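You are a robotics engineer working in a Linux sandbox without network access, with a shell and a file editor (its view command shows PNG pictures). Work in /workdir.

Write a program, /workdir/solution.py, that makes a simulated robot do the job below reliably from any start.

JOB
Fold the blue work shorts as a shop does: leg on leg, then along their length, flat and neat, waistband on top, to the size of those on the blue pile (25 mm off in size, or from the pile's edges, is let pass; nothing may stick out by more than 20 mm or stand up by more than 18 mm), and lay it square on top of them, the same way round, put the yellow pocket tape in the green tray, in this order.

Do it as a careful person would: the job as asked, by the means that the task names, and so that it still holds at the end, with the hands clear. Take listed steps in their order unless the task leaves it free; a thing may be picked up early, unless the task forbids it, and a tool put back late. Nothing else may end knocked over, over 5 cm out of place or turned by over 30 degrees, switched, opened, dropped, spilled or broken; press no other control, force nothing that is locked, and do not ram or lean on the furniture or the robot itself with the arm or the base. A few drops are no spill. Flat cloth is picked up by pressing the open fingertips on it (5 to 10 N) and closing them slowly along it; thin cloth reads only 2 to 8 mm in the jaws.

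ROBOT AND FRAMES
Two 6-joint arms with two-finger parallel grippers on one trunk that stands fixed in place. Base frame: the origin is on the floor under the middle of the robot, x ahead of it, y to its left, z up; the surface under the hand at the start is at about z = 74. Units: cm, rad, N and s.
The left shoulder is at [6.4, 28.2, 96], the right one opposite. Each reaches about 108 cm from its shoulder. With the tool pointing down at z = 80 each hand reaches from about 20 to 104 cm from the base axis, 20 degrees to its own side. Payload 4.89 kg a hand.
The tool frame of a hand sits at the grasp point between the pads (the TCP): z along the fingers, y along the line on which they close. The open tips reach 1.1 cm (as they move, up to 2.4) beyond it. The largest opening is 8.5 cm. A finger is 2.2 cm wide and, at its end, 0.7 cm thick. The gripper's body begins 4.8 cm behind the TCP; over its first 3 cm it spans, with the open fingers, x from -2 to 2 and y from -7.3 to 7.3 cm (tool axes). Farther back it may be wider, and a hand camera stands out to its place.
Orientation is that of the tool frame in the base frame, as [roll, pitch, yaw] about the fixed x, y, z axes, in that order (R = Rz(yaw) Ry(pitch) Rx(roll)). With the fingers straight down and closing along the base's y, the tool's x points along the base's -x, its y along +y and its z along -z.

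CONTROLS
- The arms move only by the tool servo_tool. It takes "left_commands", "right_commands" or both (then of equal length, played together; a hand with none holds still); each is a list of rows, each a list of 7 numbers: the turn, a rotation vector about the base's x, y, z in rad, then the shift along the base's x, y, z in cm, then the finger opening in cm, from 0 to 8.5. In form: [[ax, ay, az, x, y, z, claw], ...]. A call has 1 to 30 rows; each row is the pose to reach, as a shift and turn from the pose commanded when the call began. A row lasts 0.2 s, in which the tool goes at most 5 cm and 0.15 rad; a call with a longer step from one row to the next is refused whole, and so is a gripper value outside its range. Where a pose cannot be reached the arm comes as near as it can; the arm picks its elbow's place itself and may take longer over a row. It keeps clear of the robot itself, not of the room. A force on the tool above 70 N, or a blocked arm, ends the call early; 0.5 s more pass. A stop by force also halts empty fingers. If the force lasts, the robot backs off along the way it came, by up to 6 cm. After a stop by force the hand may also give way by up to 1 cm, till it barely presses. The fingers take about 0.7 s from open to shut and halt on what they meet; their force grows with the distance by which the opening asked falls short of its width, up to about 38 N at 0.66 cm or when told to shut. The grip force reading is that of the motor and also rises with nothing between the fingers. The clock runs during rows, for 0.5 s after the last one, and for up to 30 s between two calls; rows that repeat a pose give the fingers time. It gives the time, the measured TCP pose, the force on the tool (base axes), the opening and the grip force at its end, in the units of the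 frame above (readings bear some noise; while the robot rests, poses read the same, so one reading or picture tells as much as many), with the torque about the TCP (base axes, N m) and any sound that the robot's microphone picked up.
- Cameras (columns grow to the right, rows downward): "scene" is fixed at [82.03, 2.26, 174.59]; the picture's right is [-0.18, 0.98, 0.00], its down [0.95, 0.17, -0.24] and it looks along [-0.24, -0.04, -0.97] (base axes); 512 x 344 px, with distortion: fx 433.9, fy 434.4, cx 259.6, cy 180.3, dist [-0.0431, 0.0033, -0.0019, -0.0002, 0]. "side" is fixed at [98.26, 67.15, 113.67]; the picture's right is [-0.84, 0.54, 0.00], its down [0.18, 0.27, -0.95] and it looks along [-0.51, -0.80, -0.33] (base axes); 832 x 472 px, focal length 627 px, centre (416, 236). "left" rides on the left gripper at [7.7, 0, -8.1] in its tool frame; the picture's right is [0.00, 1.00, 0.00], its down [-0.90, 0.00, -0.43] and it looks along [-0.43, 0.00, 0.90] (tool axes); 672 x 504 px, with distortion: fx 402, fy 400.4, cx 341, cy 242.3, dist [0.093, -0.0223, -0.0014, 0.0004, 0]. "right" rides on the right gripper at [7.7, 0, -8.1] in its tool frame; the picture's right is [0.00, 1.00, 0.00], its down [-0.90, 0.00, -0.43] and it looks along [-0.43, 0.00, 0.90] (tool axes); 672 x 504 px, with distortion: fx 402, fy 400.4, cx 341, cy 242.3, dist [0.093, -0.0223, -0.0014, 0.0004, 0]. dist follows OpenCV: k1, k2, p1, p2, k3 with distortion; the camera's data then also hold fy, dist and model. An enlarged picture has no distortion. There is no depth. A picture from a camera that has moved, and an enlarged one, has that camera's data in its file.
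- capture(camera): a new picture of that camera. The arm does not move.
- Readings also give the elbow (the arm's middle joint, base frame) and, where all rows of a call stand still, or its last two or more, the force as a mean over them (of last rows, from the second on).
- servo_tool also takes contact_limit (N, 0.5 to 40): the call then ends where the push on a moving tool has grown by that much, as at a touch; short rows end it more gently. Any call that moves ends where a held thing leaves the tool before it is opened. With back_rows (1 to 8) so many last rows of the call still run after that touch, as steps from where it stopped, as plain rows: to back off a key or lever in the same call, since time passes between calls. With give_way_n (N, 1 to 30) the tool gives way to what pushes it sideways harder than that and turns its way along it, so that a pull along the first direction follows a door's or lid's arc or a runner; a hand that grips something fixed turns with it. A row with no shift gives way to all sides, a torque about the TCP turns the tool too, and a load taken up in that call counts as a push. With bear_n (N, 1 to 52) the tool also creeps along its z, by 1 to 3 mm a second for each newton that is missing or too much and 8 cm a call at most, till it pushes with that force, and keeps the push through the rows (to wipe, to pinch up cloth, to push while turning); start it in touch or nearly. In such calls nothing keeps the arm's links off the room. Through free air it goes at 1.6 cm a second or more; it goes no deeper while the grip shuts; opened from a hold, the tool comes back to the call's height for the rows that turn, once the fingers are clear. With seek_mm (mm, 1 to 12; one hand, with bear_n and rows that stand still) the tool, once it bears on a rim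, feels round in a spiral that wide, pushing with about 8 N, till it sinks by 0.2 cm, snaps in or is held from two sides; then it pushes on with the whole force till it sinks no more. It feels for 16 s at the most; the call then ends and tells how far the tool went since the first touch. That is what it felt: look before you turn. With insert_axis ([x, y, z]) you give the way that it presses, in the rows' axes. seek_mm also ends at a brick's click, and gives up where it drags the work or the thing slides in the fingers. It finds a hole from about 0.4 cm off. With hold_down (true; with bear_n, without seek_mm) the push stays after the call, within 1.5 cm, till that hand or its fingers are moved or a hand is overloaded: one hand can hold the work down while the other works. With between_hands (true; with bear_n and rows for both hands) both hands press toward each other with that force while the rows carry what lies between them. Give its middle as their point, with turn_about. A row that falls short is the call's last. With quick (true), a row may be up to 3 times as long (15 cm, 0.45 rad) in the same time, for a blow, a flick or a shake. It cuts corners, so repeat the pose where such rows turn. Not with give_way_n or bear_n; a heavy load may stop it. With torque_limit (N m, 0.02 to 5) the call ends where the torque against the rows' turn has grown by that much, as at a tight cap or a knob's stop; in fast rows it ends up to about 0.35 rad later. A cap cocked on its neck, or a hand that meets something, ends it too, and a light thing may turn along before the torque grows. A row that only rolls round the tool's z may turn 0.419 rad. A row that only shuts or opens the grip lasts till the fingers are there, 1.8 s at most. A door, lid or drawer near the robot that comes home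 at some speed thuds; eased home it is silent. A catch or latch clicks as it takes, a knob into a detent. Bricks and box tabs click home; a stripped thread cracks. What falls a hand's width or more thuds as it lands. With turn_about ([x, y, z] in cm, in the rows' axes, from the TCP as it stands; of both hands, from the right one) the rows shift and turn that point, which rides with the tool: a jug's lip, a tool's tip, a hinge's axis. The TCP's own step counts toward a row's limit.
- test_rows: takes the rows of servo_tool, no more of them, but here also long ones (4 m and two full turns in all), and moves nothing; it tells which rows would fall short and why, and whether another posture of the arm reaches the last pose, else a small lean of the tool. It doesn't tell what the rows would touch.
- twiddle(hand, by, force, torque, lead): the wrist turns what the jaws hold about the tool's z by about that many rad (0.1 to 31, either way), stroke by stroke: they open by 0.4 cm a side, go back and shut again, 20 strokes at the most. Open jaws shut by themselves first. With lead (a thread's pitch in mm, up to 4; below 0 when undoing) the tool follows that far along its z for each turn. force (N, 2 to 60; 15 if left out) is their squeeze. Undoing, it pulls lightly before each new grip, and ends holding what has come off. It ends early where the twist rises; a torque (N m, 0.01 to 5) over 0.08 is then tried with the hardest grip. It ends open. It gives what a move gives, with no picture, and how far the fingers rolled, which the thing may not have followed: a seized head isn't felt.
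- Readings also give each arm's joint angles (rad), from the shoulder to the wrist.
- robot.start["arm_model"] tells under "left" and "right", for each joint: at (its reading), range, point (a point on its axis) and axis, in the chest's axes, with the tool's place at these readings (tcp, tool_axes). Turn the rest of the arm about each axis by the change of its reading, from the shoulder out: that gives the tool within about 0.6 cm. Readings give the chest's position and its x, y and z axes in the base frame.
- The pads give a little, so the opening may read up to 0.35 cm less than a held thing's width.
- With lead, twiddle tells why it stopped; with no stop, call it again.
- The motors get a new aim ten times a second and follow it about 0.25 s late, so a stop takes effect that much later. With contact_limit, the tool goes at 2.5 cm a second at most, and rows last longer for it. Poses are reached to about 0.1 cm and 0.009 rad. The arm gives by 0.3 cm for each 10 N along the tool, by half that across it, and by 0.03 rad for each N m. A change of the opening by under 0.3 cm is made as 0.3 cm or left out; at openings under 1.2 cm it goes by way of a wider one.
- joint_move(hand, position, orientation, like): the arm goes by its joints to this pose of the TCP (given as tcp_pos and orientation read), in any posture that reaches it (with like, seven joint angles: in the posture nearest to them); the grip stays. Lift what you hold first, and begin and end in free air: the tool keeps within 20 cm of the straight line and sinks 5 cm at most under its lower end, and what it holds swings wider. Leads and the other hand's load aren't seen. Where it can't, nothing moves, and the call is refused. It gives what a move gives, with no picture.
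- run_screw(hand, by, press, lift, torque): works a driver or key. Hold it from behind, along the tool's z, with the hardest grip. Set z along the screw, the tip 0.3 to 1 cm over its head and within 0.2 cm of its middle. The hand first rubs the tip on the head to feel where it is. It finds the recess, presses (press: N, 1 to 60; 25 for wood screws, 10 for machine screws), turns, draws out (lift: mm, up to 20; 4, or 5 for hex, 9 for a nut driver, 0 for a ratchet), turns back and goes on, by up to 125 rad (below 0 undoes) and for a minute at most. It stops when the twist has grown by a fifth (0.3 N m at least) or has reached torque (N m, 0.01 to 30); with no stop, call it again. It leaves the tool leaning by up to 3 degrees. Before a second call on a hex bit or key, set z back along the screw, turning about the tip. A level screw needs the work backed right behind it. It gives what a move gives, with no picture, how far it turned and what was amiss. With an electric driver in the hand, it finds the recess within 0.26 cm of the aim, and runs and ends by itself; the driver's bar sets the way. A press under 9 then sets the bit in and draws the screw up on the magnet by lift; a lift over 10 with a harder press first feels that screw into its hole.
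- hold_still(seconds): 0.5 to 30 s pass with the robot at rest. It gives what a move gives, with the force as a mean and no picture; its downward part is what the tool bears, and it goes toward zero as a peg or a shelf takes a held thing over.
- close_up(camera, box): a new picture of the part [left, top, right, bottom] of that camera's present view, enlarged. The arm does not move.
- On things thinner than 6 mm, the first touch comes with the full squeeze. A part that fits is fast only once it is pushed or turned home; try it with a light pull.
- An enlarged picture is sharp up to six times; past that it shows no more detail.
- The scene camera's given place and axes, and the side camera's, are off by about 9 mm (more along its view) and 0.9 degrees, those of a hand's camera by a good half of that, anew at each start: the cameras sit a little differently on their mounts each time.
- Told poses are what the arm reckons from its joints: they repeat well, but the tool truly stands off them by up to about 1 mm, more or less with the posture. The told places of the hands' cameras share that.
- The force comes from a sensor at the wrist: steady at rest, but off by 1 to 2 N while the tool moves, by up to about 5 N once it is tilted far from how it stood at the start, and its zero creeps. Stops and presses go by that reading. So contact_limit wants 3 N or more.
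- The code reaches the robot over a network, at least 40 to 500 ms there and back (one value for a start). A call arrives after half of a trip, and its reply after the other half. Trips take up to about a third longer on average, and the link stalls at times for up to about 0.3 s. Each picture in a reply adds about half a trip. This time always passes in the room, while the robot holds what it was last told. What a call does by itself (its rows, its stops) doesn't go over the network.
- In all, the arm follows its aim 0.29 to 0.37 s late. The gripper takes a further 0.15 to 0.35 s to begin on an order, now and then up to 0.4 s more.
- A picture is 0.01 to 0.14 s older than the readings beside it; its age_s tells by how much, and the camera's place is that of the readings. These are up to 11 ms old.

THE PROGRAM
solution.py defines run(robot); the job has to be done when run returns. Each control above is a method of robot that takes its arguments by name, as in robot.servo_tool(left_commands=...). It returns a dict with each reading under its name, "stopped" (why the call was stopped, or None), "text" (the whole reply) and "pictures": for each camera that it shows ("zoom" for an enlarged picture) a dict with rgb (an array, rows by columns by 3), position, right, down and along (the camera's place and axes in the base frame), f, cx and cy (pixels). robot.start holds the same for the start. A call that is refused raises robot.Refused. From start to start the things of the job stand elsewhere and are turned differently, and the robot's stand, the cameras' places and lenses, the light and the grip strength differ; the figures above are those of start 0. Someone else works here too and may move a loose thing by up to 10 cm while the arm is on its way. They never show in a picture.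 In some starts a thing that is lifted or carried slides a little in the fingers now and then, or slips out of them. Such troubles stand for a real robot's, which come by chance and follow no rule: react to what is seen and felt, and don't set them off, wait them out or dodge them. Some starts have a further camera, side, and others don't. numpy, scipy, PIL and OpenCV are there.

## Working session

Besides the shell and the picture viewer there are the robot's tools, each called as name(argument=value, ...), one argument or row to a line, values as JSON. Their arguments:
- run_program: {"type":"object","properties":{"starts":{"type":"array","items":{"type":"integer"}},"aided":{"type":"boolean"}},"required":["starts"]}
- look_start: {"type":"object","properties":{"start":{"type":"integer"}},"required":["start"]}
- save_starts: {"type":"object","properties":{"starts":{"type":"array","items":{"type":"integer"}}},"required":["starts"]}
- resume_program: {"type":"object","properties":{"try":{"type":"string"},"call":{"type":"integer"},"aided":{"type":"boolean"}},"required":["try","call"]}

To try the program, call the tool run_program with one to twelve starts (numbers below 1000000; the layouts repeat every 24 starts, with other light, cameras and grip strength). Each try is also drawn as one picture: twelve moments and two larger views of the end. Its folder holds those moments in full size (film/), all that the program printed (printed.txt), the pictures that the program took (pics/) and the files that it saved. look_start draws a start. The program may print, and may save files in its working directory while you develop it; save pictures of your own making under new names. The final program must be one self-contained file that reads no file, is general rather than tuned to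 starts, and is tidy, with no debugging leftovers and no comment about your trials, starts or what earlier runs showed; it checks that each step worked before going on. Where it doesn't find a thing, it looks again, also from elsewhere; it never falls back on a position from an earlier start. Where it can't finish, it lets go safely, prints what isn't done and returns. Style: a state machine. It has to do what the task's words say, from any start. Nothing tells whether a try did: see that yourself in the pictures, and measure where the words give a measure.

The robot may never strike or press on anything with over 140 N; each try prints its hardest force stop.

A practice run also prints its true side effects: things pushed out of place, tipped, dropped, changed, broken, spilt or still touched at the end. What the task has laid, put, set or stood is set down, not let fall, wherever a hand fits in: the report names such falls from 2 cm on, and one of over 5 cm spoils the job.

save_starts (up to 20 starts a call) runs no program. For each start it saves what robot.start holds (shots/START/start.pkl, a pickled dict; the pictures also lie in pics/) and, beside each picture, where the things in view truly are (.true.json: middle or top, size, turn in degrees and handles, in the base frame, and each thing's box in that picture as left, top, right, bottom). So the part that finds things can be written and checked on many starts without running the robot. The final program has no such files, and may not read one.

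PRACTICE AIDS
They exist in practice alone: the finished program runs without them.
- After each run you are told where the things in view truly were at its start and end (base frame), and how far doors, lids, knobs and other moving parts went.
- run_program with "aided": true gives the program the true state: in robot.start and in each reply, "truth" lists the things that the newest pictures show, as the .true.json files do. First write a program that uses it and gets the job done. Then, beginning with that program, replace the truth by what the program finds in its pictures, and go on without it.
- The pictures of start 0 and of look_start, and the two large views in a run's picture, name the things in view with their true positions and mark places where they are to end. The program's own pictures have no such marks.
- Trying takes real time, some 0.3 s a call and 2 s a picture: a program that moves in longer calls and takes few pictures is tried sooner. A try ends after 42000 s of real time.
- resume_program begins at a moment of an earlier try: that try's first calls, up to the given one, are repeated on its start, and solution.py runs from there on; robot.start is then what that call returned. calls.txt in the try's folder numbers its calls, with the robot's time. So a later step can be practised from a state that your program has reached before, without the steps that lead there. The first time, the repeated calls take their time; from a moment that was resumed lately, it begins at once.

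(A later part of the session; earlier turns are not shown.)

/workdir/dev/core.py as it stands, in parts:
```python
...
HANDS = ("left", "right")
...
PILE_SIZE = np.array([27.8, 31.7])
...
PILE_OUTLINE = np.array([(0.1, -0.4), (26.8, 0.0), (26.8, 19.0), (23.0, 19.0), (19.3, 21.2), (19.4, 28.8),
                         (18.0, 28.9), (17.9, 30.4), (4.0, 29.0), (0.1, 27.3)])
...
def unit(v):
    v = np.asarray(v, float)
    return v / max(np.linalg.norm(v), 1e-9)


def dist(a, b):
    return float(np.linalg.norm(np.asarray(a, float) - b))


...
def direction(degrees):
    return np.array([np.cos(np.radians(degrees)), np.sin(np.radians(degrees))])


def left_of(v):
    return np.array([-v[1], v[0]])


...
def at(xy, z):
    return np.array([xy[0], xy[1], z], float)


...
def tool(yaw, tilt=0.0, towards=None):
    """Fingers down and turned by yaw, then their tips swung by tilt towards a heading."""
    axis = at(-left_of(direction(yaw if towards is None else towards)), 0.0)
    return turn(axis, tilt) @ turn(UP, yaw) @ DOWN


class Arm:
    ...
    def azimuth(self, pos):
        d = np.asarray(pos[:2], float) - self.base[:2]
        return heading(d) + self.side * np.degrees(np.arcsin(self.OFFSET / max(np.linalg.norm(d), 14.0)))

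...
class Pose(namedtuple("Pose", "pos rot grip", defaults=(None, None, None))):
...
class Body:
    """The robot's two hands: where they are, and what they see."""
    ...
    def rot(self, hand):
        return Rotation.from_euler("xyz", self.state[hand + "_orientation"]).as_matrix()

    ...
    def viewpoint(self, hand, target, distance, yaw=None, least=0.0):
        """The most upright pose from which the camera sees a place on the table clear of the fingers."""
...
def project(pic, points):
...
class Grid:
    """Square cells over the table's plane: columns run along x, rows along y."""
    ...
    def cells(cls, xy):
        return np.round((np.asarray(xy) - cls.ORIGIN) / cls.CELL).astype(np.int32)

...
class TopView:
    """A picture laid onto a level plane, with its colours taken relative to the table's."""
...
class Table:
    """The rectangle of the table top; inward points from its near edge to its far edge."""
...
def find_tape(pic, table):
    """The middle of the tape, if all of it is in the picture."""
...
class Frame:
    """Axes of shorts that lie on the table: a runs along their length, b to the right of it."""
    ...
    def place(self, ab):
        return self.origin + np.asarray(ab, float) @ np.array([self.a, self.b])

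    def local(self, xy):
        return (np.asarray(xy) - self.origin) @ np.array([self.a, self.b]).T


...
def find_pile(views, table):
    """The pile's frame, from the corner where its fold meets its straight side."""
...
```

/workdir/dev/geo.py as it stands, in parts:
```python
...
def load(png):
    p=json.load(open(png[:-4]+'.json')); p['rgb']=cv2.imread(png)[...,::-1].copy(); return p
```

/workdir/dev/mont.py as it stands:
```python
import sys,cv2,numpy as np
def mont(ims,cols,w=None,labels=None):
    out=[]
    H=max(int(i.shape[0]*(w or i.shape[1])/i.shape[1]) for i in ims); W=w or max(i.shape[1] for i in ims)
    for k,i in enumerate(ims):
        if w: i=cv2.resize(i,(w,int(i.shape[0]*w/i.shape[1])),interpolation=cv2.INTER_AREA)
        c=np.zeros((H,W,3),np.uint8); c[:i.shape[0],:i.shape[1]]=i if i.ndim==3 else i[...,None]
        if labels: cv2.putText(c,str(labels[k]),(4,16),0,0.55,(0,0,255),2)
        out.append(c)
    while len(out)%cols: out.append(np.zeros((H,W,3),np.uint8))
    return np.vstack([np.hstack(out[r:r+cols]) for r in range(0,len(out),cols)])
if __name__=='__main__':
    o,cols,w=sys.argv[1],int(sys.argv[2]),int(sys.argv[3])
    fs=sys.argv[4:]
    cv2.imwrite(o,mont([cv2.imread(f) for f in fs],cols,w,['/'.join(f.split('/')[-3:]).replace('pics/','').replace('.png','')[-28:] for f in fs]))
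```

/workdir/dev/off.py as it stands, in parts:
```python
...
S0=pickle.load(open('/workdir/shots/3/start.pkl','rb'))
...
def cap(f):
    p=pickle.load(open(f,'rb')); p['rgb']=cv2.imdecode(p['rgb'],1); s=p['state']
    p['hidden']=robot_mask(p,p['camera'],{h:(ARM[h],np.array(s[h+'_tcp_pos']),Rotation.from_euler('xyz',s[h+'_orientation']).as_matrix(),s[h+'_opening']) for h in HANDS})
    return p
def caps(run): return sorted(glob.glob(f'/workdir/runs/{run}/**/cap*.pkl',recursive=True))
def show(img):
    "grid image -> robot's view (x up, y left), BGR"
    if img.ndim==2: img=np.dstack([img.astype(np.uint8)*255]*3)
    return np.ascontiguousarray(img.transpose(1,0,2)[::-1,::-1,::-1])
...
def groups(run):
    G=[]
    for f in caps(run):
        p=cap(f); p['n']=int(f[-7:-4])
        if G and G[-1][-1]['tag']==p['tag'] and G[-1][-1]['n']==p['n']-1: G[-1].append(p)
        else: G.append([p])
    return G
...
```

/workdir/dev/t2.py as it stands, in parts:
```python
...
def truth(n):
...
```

```bash
cd /workdir/dev; cat > c2.py <<'E'
from off import *
import core
class R: start=S0
B=Body(R)
AX=np.array([[0,1,0],unit([-.9,0,-.43]),unit([-.43,0,.9])]).T
def cam(pose): return pose.pos+pose.rot@Body.CAMERA, pose.rot@AX
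def hit(pose,q,x):
    e,C=cam(pose); ray=C@Rotation.from_rotvec(np.radians(x[3:])).as_matrix()@C.T@(q-e); e=e+C@x[:3]; return (e+ray*(q[2]-e[2])/ray[2])[:2]
def J(pose,q): return np.array([(hit(pose,q,1e-3*d)-q[:2])/1e-3 for d in np.eye(6)]).T
def vis(pose,q):
    e,C=cam(pose); d=C.T@(q-e); return abs(d[0]/d[2])<.7 and -.5<d[1]/d[2]<.5
Body.SIGHT=21
for hand,L in (('left',at((68,35),76.6)),('right',at((56,-35),75.2))):
  arm=B.arm[hand]; az=arm.azimuth(L)
  sv=[Pose(np.array([x,27*arm.side,z]),tool(0,t)) for x,z,t in ((46,128,-12),(58,134,18))]
  for name,looks in (('none',[]),('2 close',[(-70,28),(70,28)]),('close+far',[(-60,52),(60,28)]),('3',[(0,56),(-70,28),(70,28)]),('3b',[(-70,50),(70,50),(70,26)]),('2 mid',[(-70,40),(70,40)]),('2 mid45',[(-45,40),(45,40)])):
    poses=[p for p in sv if vis(p,L)]+[B.viewpoint(hand,L[:2],d,az+y) for y,d in looks]
    A=np.vstack([np.c_[J(p,L),-np.eye(2)] for p in poses])/0.1; H=A.T@A+np.diag([1/.4**2]*6+[1e-6]*2); S=np.linalg.inv(H)[:6,:6]
    out=[]
    for c,d in (((80,15*arm.side),55),((80,15*arm.side),42)):
        p=B.viewpoint(hand,np.array(c,float),d,0.0)
        for o in ((0,0),(15,-15*arm.side),(-15,-15*arm.side)):
            j=J(p,at(np.add(c,o),74.5)); out.append(np.sqrt(np.diag(j@S@j.T)))
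    np.set_printoptions(precision=2); print(hand,name,len(poses),*out)
E
python3 c2.py
```

```text
left none 2 [0.57 0.55] [0.65 0.61] [0.55 0.58] [0.5  0.49] [0.57 0.55] [0.5  0.53]
left 2 close 4 [0.08 0.08] [0.13 0.13] [0.11 0.12] [0.07 0.07] [0.12 0.12] [0.11 0.11]
left close+far 4 [0.09 0.09] [0.13 0.14] [0.12 0.12] [0.08 0.08] [0.12 0.13] [0.13 0.12]
left 3 5 [0.08 0.08] [0.13 0.13] [0.11 0.11] [0.07 0.07] [0.12 0.12] [0.11 0.11]
left 3b 5 [0.07 0.07] [0.11 0.12] [0.1 0.1] [0.06 0.06] [0.11 0.11] [0.11 0.1 ]
left 2 mid 4 [0.07 0.08] [0.13 0.13] [0.1  0.11] [0.07 0.07] [0.12 0.12] [0.11 0.11]
left 2 mid45 4 [0.1 0.1] [0.15 0.15] [0.12 0.13] [0.1  0.09] [0.14 0.14] [0.13 0.13]
right none 1 [0.57 0.55] [0.68 0.63] [0.56 0.59] [0.5  0.49] [0.61 0.57] [0.51 0.55]
right 2 close 3 [0.1 0.1] [0.22 0.19] [0.21 0.21] [0.08 0.08] [0.21 0.2 ] [0.21 0.22]
right close+far 3 [0.1  0.09] [0.23 0.19] [0.19 0.2 ] [0.08 0.08] [0.22 0.2 ] [0.19 0.21]
right 3 4 [0.09 0.09] [0.2  0.18] [0.18 0.19] [0.07 0.07] [0.2  0.18] [0.19 0.2 ]
right 3b 4 [0.07 0.07] [0.19 0.16] [0.17 0.18] [0.06 0.06] [0.19 0.17] [0.18 0.19]
right 2 mid 3 [0.09 0.09] [0.21 0.18] [0.19 0.2 ] [0.07 0.07] [0.2  0.18] [0.19 0.2 ]
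right 2 mid45 3 [0.11 0.11] [0.22 0.19] [0.2  0.21] [0.1 0.1] [0.22 0.2 ] [0.2  0.21]
```

```bash
cd /workdir/dev; cat > w1.py <<'E'
from off import *
import pickle
# collect lay states (pictures + table + pile) once
out=[]
for r,n in (('009',3),('009',15),('009',12),('009',13),('009',17),('009',21),('007',3),('007',13),('007',15),('007',16),('007',19)):
    G=groups(f'{r}_start{n}'); P=[p for g in G for p in g if p['camera'] in HANDS]
    T=Table([TopView(p) for p in P[:4]]); pile=find_pile([TopView(p,76.6,T.mask) for p in P[:4]],T)
    S={h:[] for h in HANDS}
    for p in P:
        tr={t['name']+str('top' in t):t for t in p['truth']}
        if 'yellow pocket tapeFalse' in tr:
            f=find_tape(p,T)
            if f is not None and dist(f,tr['yellow pocket tapeFalse']['centre'][:2])<3: S[p['camera']].append((p,at(f,76.6),np.array(tr['yellow pocket tapeFalse']['centre'][:2])))
    X={}
    for h in HANDS:
        def res(x):
            o=[]
            for p,q,L in S[h]:
                C=np.array([p['right'],p['down'],p['along']]).T; e=np.array(p['position']); ray=C@Rotation.from_rotvec(np.radians(x[3:])).as_matrix()@C.T@(q-e); e=e+C@x[:3]
                o+=list(((e+ray*(q[2]-e[2])/ray[2])[:2]-L)/0.15)
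            return np.r_[o,x/0.5]
        X[h]=least_squares(res,np.zeros(6),loss='soft_l1').x
    for g in G:
        g=[p for p in g if p['camera'] in HANDS]
        if not g or g[0]['tag'] in ('survey','tape') or g[0]['tag'].startswith(('pinch','onpile')): continue
        for p in g:
            x=X[p['camera']]; C=np.array([p['right'],p['down'],p['along']]).T; p['position']=p['position']+C@x[:3]
            p['right'],p['down'],p['along']=(C@Rotation.from_rotvec(np.radians(x[3:])).as_matrix()).T
        out.append((f'{r} {n} {g[0]["tag"]}',g,(T.yaw,T.middle,T.half),pile and (pile.origin,pile.yaw)))
        print(out[-1][0],len(g),end='; ')
pickle.dump(out,open('lays.pkl','wb'))
E
python3 w1.py; cat > w2.py <<'E'
from off import *
L=pickle.load(open('lays.pkl','rb'))
ims=[]
for name,g,T,pile in L:
    if name in ('009 15 lay2','009 12 lay2','009 21 lay2','009 13 lay2','009 17 lay2','009 15 lay3') :
        v=TopView(g[-1],74.6); G=v.grey
        best=np.zeros(Grid.SHAPE,np.float32)
        for ang in range(0,180,15):
            d=direction(ang)*2; t=left_of(direction(ang))
            sh=lambda im,o:cv2.warpAffine(im,np.float32([[1,0,o[0]],[0,1,o[1]]]),im.shape[::-1])
            S=sum(sh(G,k*t) for k in (-2,-1,0,1,2))/5; l,r=sh(S,d)-S,sh(S,-d)-S
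            best=np.maximum(best,np.minimum(l,r))
        t=[t for t in g[-1]['truth'] if 'own_corners' in t][0]; c=Grid.cells(t['centre'][:2])
        im=cv2.applyColorMap(np.uint8(np.clip(best/0.1,0,1)*255),cv2.COLORMAP_TURBO)[c[1]-140:c[1]+140,c[0]-110:c[0]+110,::-1]
        ims.append(cv2.resize(show(im),None,fx=2,fy=2,interpolation=cv2.INTER_NEAREST))
cv2.imwrite('m1.png',mont(ims[:9],3,560))
E
python3 w2.py
```

```text
009 3 heap 2; 009 3 tail 1; 009 3 lay2 2; 009 3 lay2 2; 009 3 lay2 2; 009 3 lay2 2; 009 15 heap 2; 009 15 tail 1; 009 15 lay2 2; 009 15 lay3 2; 009 15 lay4 2; 009 15 release 2; 009 15 pat 1; 009 12 heap 2; 009 12 tail 1; 009 12 lay2 2; 009 12 lay3 2; 009 12 lay4 2; 009 12 release 1; 009 12 pull 2; 009 12 pat 1; 009 13 heap 2; 009 13 tail 1; 009 13 lay2 2; 009 13 lay3 2; 009 13 lay4 2; 009 13 release 1; 009 13 release 2; 009 13 pat 1; 009 17 heap 2; 009 17 tail 1; 009 17 lay2 2; 009 17 lay3 2; 009 17 lay4 2; 009 17 release 2; 009 17 pat 1; 009 21 heap 2; 009 21 tail 1; 009 21 lay2 2; 009 21 lay2 2; 009 21 lay2 2; 009 21 lay2 2; 007 3 heap 2; 007 3 tail 1; 007 3 lay2 2; 007 3 lay3 1; 007 3 double 2; 007 3 hang 1; 007 3 trial 1; 007 3 topile 1; 007 3 legs 1; 007 3 fold 2; 007 13 heap 2; 007 13 tail 1; 007 13 lay2 2; 007 13 lay3x 2; 007 15 heap 2; 007 15 tail 1; 007 15 lay2 2; 007 15 lay3 1; 007 15 double 2; 007 15 hang 1; 007 15 trial 1; 007 15 topile 1; 007 15 legs 1; 007 15 fold 2; 007 16 heap 2; 007 16 tail 1; 007 16 lay2 2; 007 16 tail 1; 007 16 lay2 2; 007 16 stretchW 2; 007 16 stretchW 2; 007 19 heap 2; 007 19 tail 1; 007 19 lay2 2; 007 19 lay3 1; 007 19 double 2; 007 19 hang 1; 007 19 trial 1; 007 19 topile 1; 007 19 legs 1; 007 19 fold 2; 
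```

View /workdir/dev/m1.png

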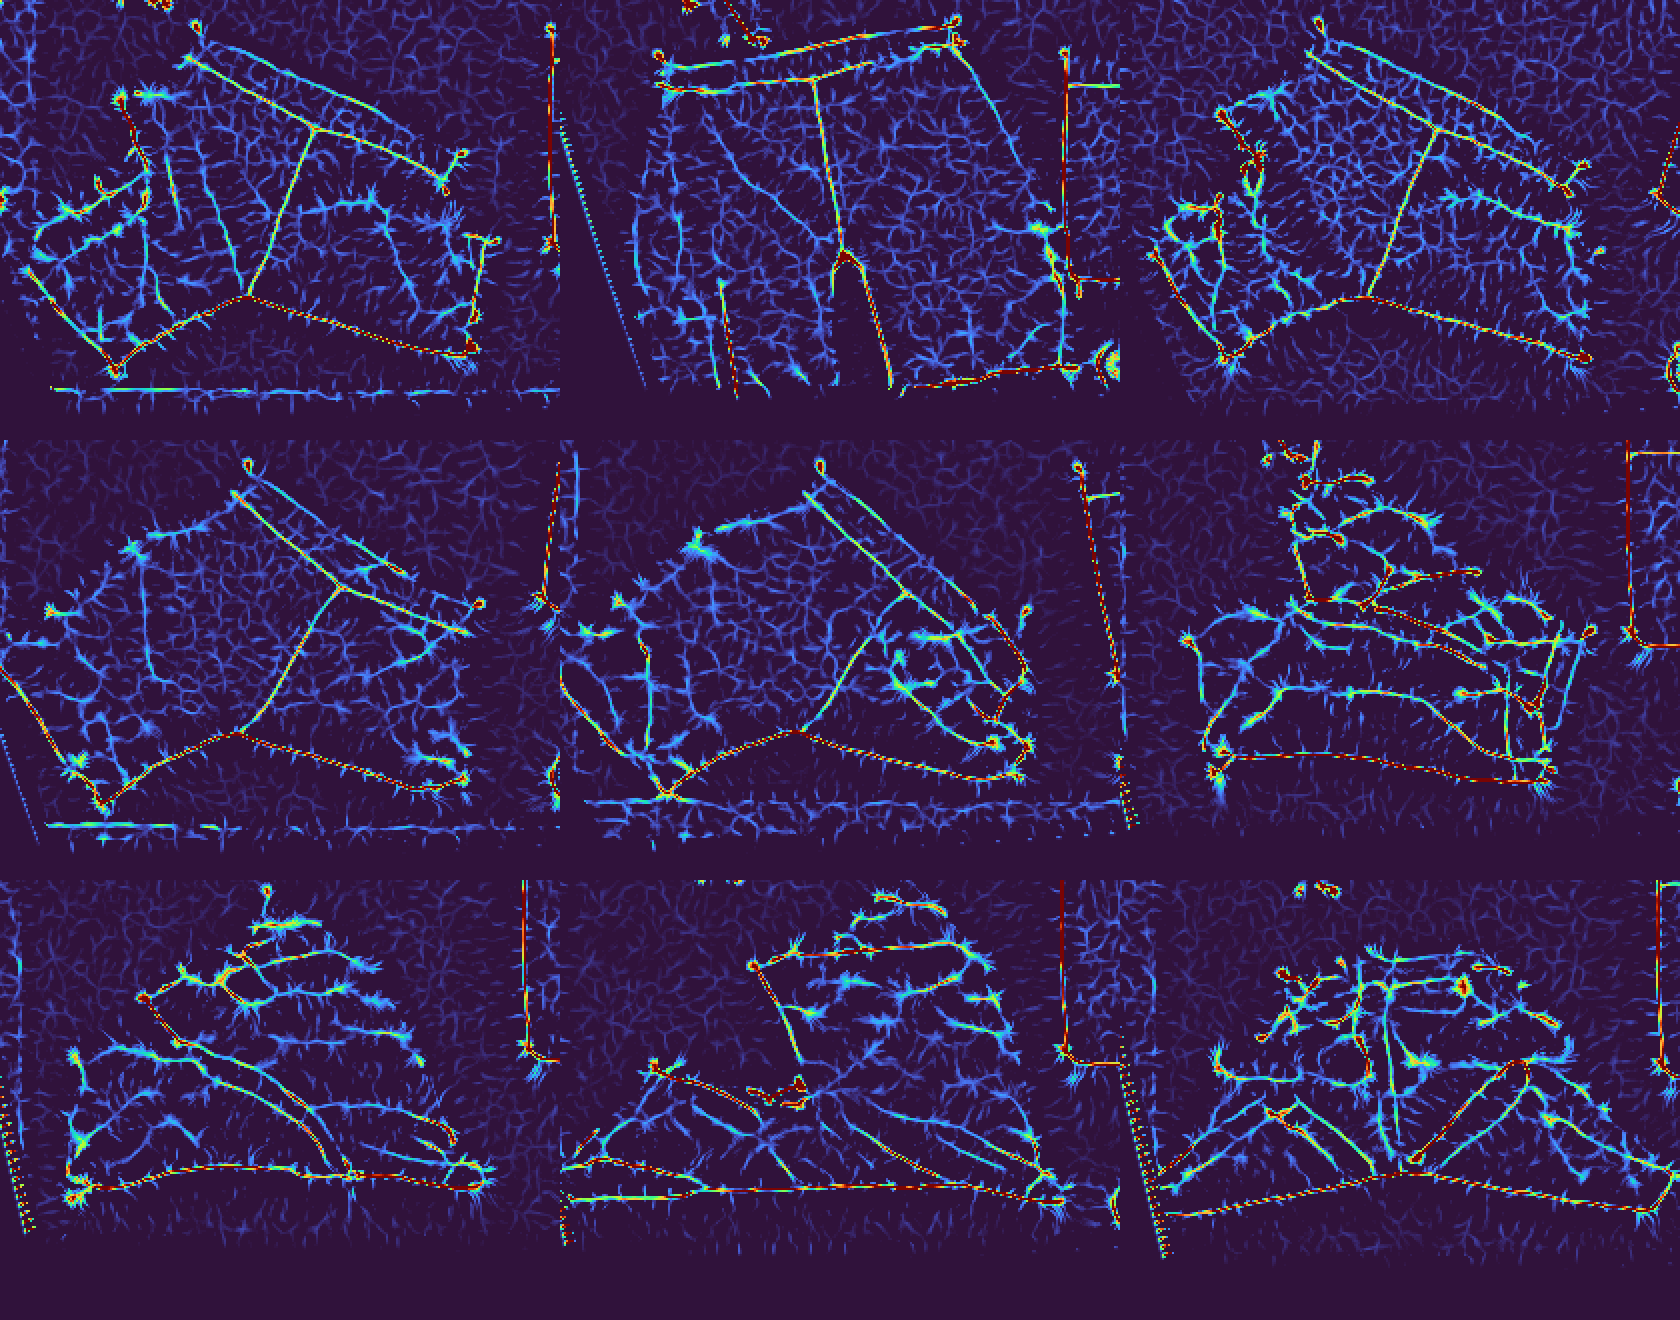

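```bash
cd /workdir/dev; python3 - <<'E'
from t2 import *
print([ (n, truth(n).get('yellow pocket tape',{}).get('foot_top_z'), truth(n).get('pile',{}).get('size')) for n in range(0,24,3)])
import json
for n in range(24):
    L=[]
    for cam in ('scene','side','left','right'):
        try: L+=[t for t in json.load(open(f'/workdir/shots/{n}/pics/000_{cam}.true.json'))['things'] if t['name'].startswith('folded')]
        except FileNotFoundError: pass
    D={t['centre'][2]:t for t in L}
    if len(D)==2:
        lo,hi=(D[k] for k in sorted(D)); F=Frame(hi['centre'][:2],hi['yaw']+90); print(n,F.local(lo['centre'][:2]),lo['yaw']-hi['yaw'],hi['size'],hi['foot_top_z'],end=' | ')
E
cat > w3.py <<'E'
from off import *
ims=[]
for r,n in (('009',3),('009',15),('009',12),('009',13),('009',17),('009',21)):
    P=[cap(f) for f in caps(f'{r}_start{n}')]; P=[p for p in P if p['camera']=='right'][:8]
    T=None; S=[]
    class TT: mask=np.ones(Grid.SHAPE,bool); clearance=staticmethod(lambda xy:np.ones(xy.shape[:-1]))
    import t2
    th=t2.truth(n); pile=th['pile']; F=Frame(Frame(pile['centre'][:2],pile['yaw']+90).place(-PILE_SIZE/2),pile['yaw']+90)
    p=min(P[:2],key=lambda p:dist(p['position'][:2],pile['centre'][:2])) 
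    k=16; A,B=np.meshgrid(32-np.arange(36*k)/k,-4+np.arange(40*k)/k,indexing='ij'); XY=F.place(np.dstack([A,B]))
    pix,d=project(p,np.dstack([XY,np.full(A.shape,77.0)])); im=cv2.remap(p['rgb'],pix,None,cv2.INTER_CUBIC)
    im=np.ascontiguousarray((255*(1-np.exp(-2.5*im/255.))).astype(np.uint8)[...,::-1])
    f=lambda q:np.int32([((b+4)*k,(32-a)*k) for a,b in q])
    cv2.polylines(im,[f([(0,0),(27.8,0),(27.8,31.7),(0,31.7)])],True,(0,0,255),1); cv2.polylines(im,[f(PILE_OUTLINE)],True,(0,255,0),1)
    cv2.putText(im,f'{n} eye {F.local(p["position"][:2])}',(20,20),0,.6,(0,0,0),1); ims.append(im)
cv2.imwrite('m1.png',mont(ims,3,640))
E
python3 w3.py
```

```text
[(0, [74.0, 76.8], None), (3, [74.0, 76.8], [31.7, 27.8, 1.6]), (6, [74.0, 76.8], [31.7, 27.8, 1.6]), (9, [74.0, 76.8], [31.7, 27.8, 1.6]), (12, [74.0, 76.8], [31.7, 27.8, 1.6]), (15, [74.0, 76.8], [31.7, 27.8, 1.6]), (18, [74.0, 76.8], None), (21, [74.0, 76.8], [31.7, 27.8, 1.6])]
3 [-0.8  0.1] -3.0 [31.7, 27.8, 1.6] [75.6, 77.2] | 5 [-0.7 -0.2] -2.0 [31.7, 27.8, 1.6] [75.6, 77.2] | 6 [-0.4 -0.6] -3.0 [31.7, 27.8, 1.6] [75.6, 77.2] | 7 [-0.4 -0.6] -2.0 [31.7, 27.8, 1.6] [75.6, 77.2] | 8 [-0.7 -0.4] -2.0 [31.7, 27.8, 1.6] [75.6, 77.2] | 9 [-0.5 -0.6] -3.0 [31.7, 27.8, 1.6] [75.6, 77.2] | 10 [-0.7 -0.6] -2.0 [31.7, 27.8, 1.6] [75.6, 77.2] | 11 [-0.7 -0.2] -2.0 [31.7, 27.8, 1.6] [75.6, 77.2] | 12 [-0.1 -1.3] -2.0 [31.7, 27.8, 1.6] [75.6, 77.2] | 13 [-0.6 -0.6] -2.0 [31.7, 27.8, 1.6] [75.6, 77.2] | 15 [-0.8  0.2] -3.0 [31.7, 27.8, 1.6] [75.6, 77.2] | 17 [-0.5 -0.5] -3.0 [31.7, 27.8, 1.6] [75.6, 77.2] | 19 [-0.2 -1.2] -3.0 [31.7, 27.8, 1.6] [75.6, 77.2] | 21 [-0.8  0.3] -2.0 [31.7, 27.8, 1.6] [75.6, 77.2] | 22 [-0.7 -0.3] -3.0 [31.7, 27.8, 1.6] [75.6, 77.2] | 23 [-1.1 -1.8] -3.0 [31.7, 27.8, 1.6] [75.6, 77.2] | 
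```

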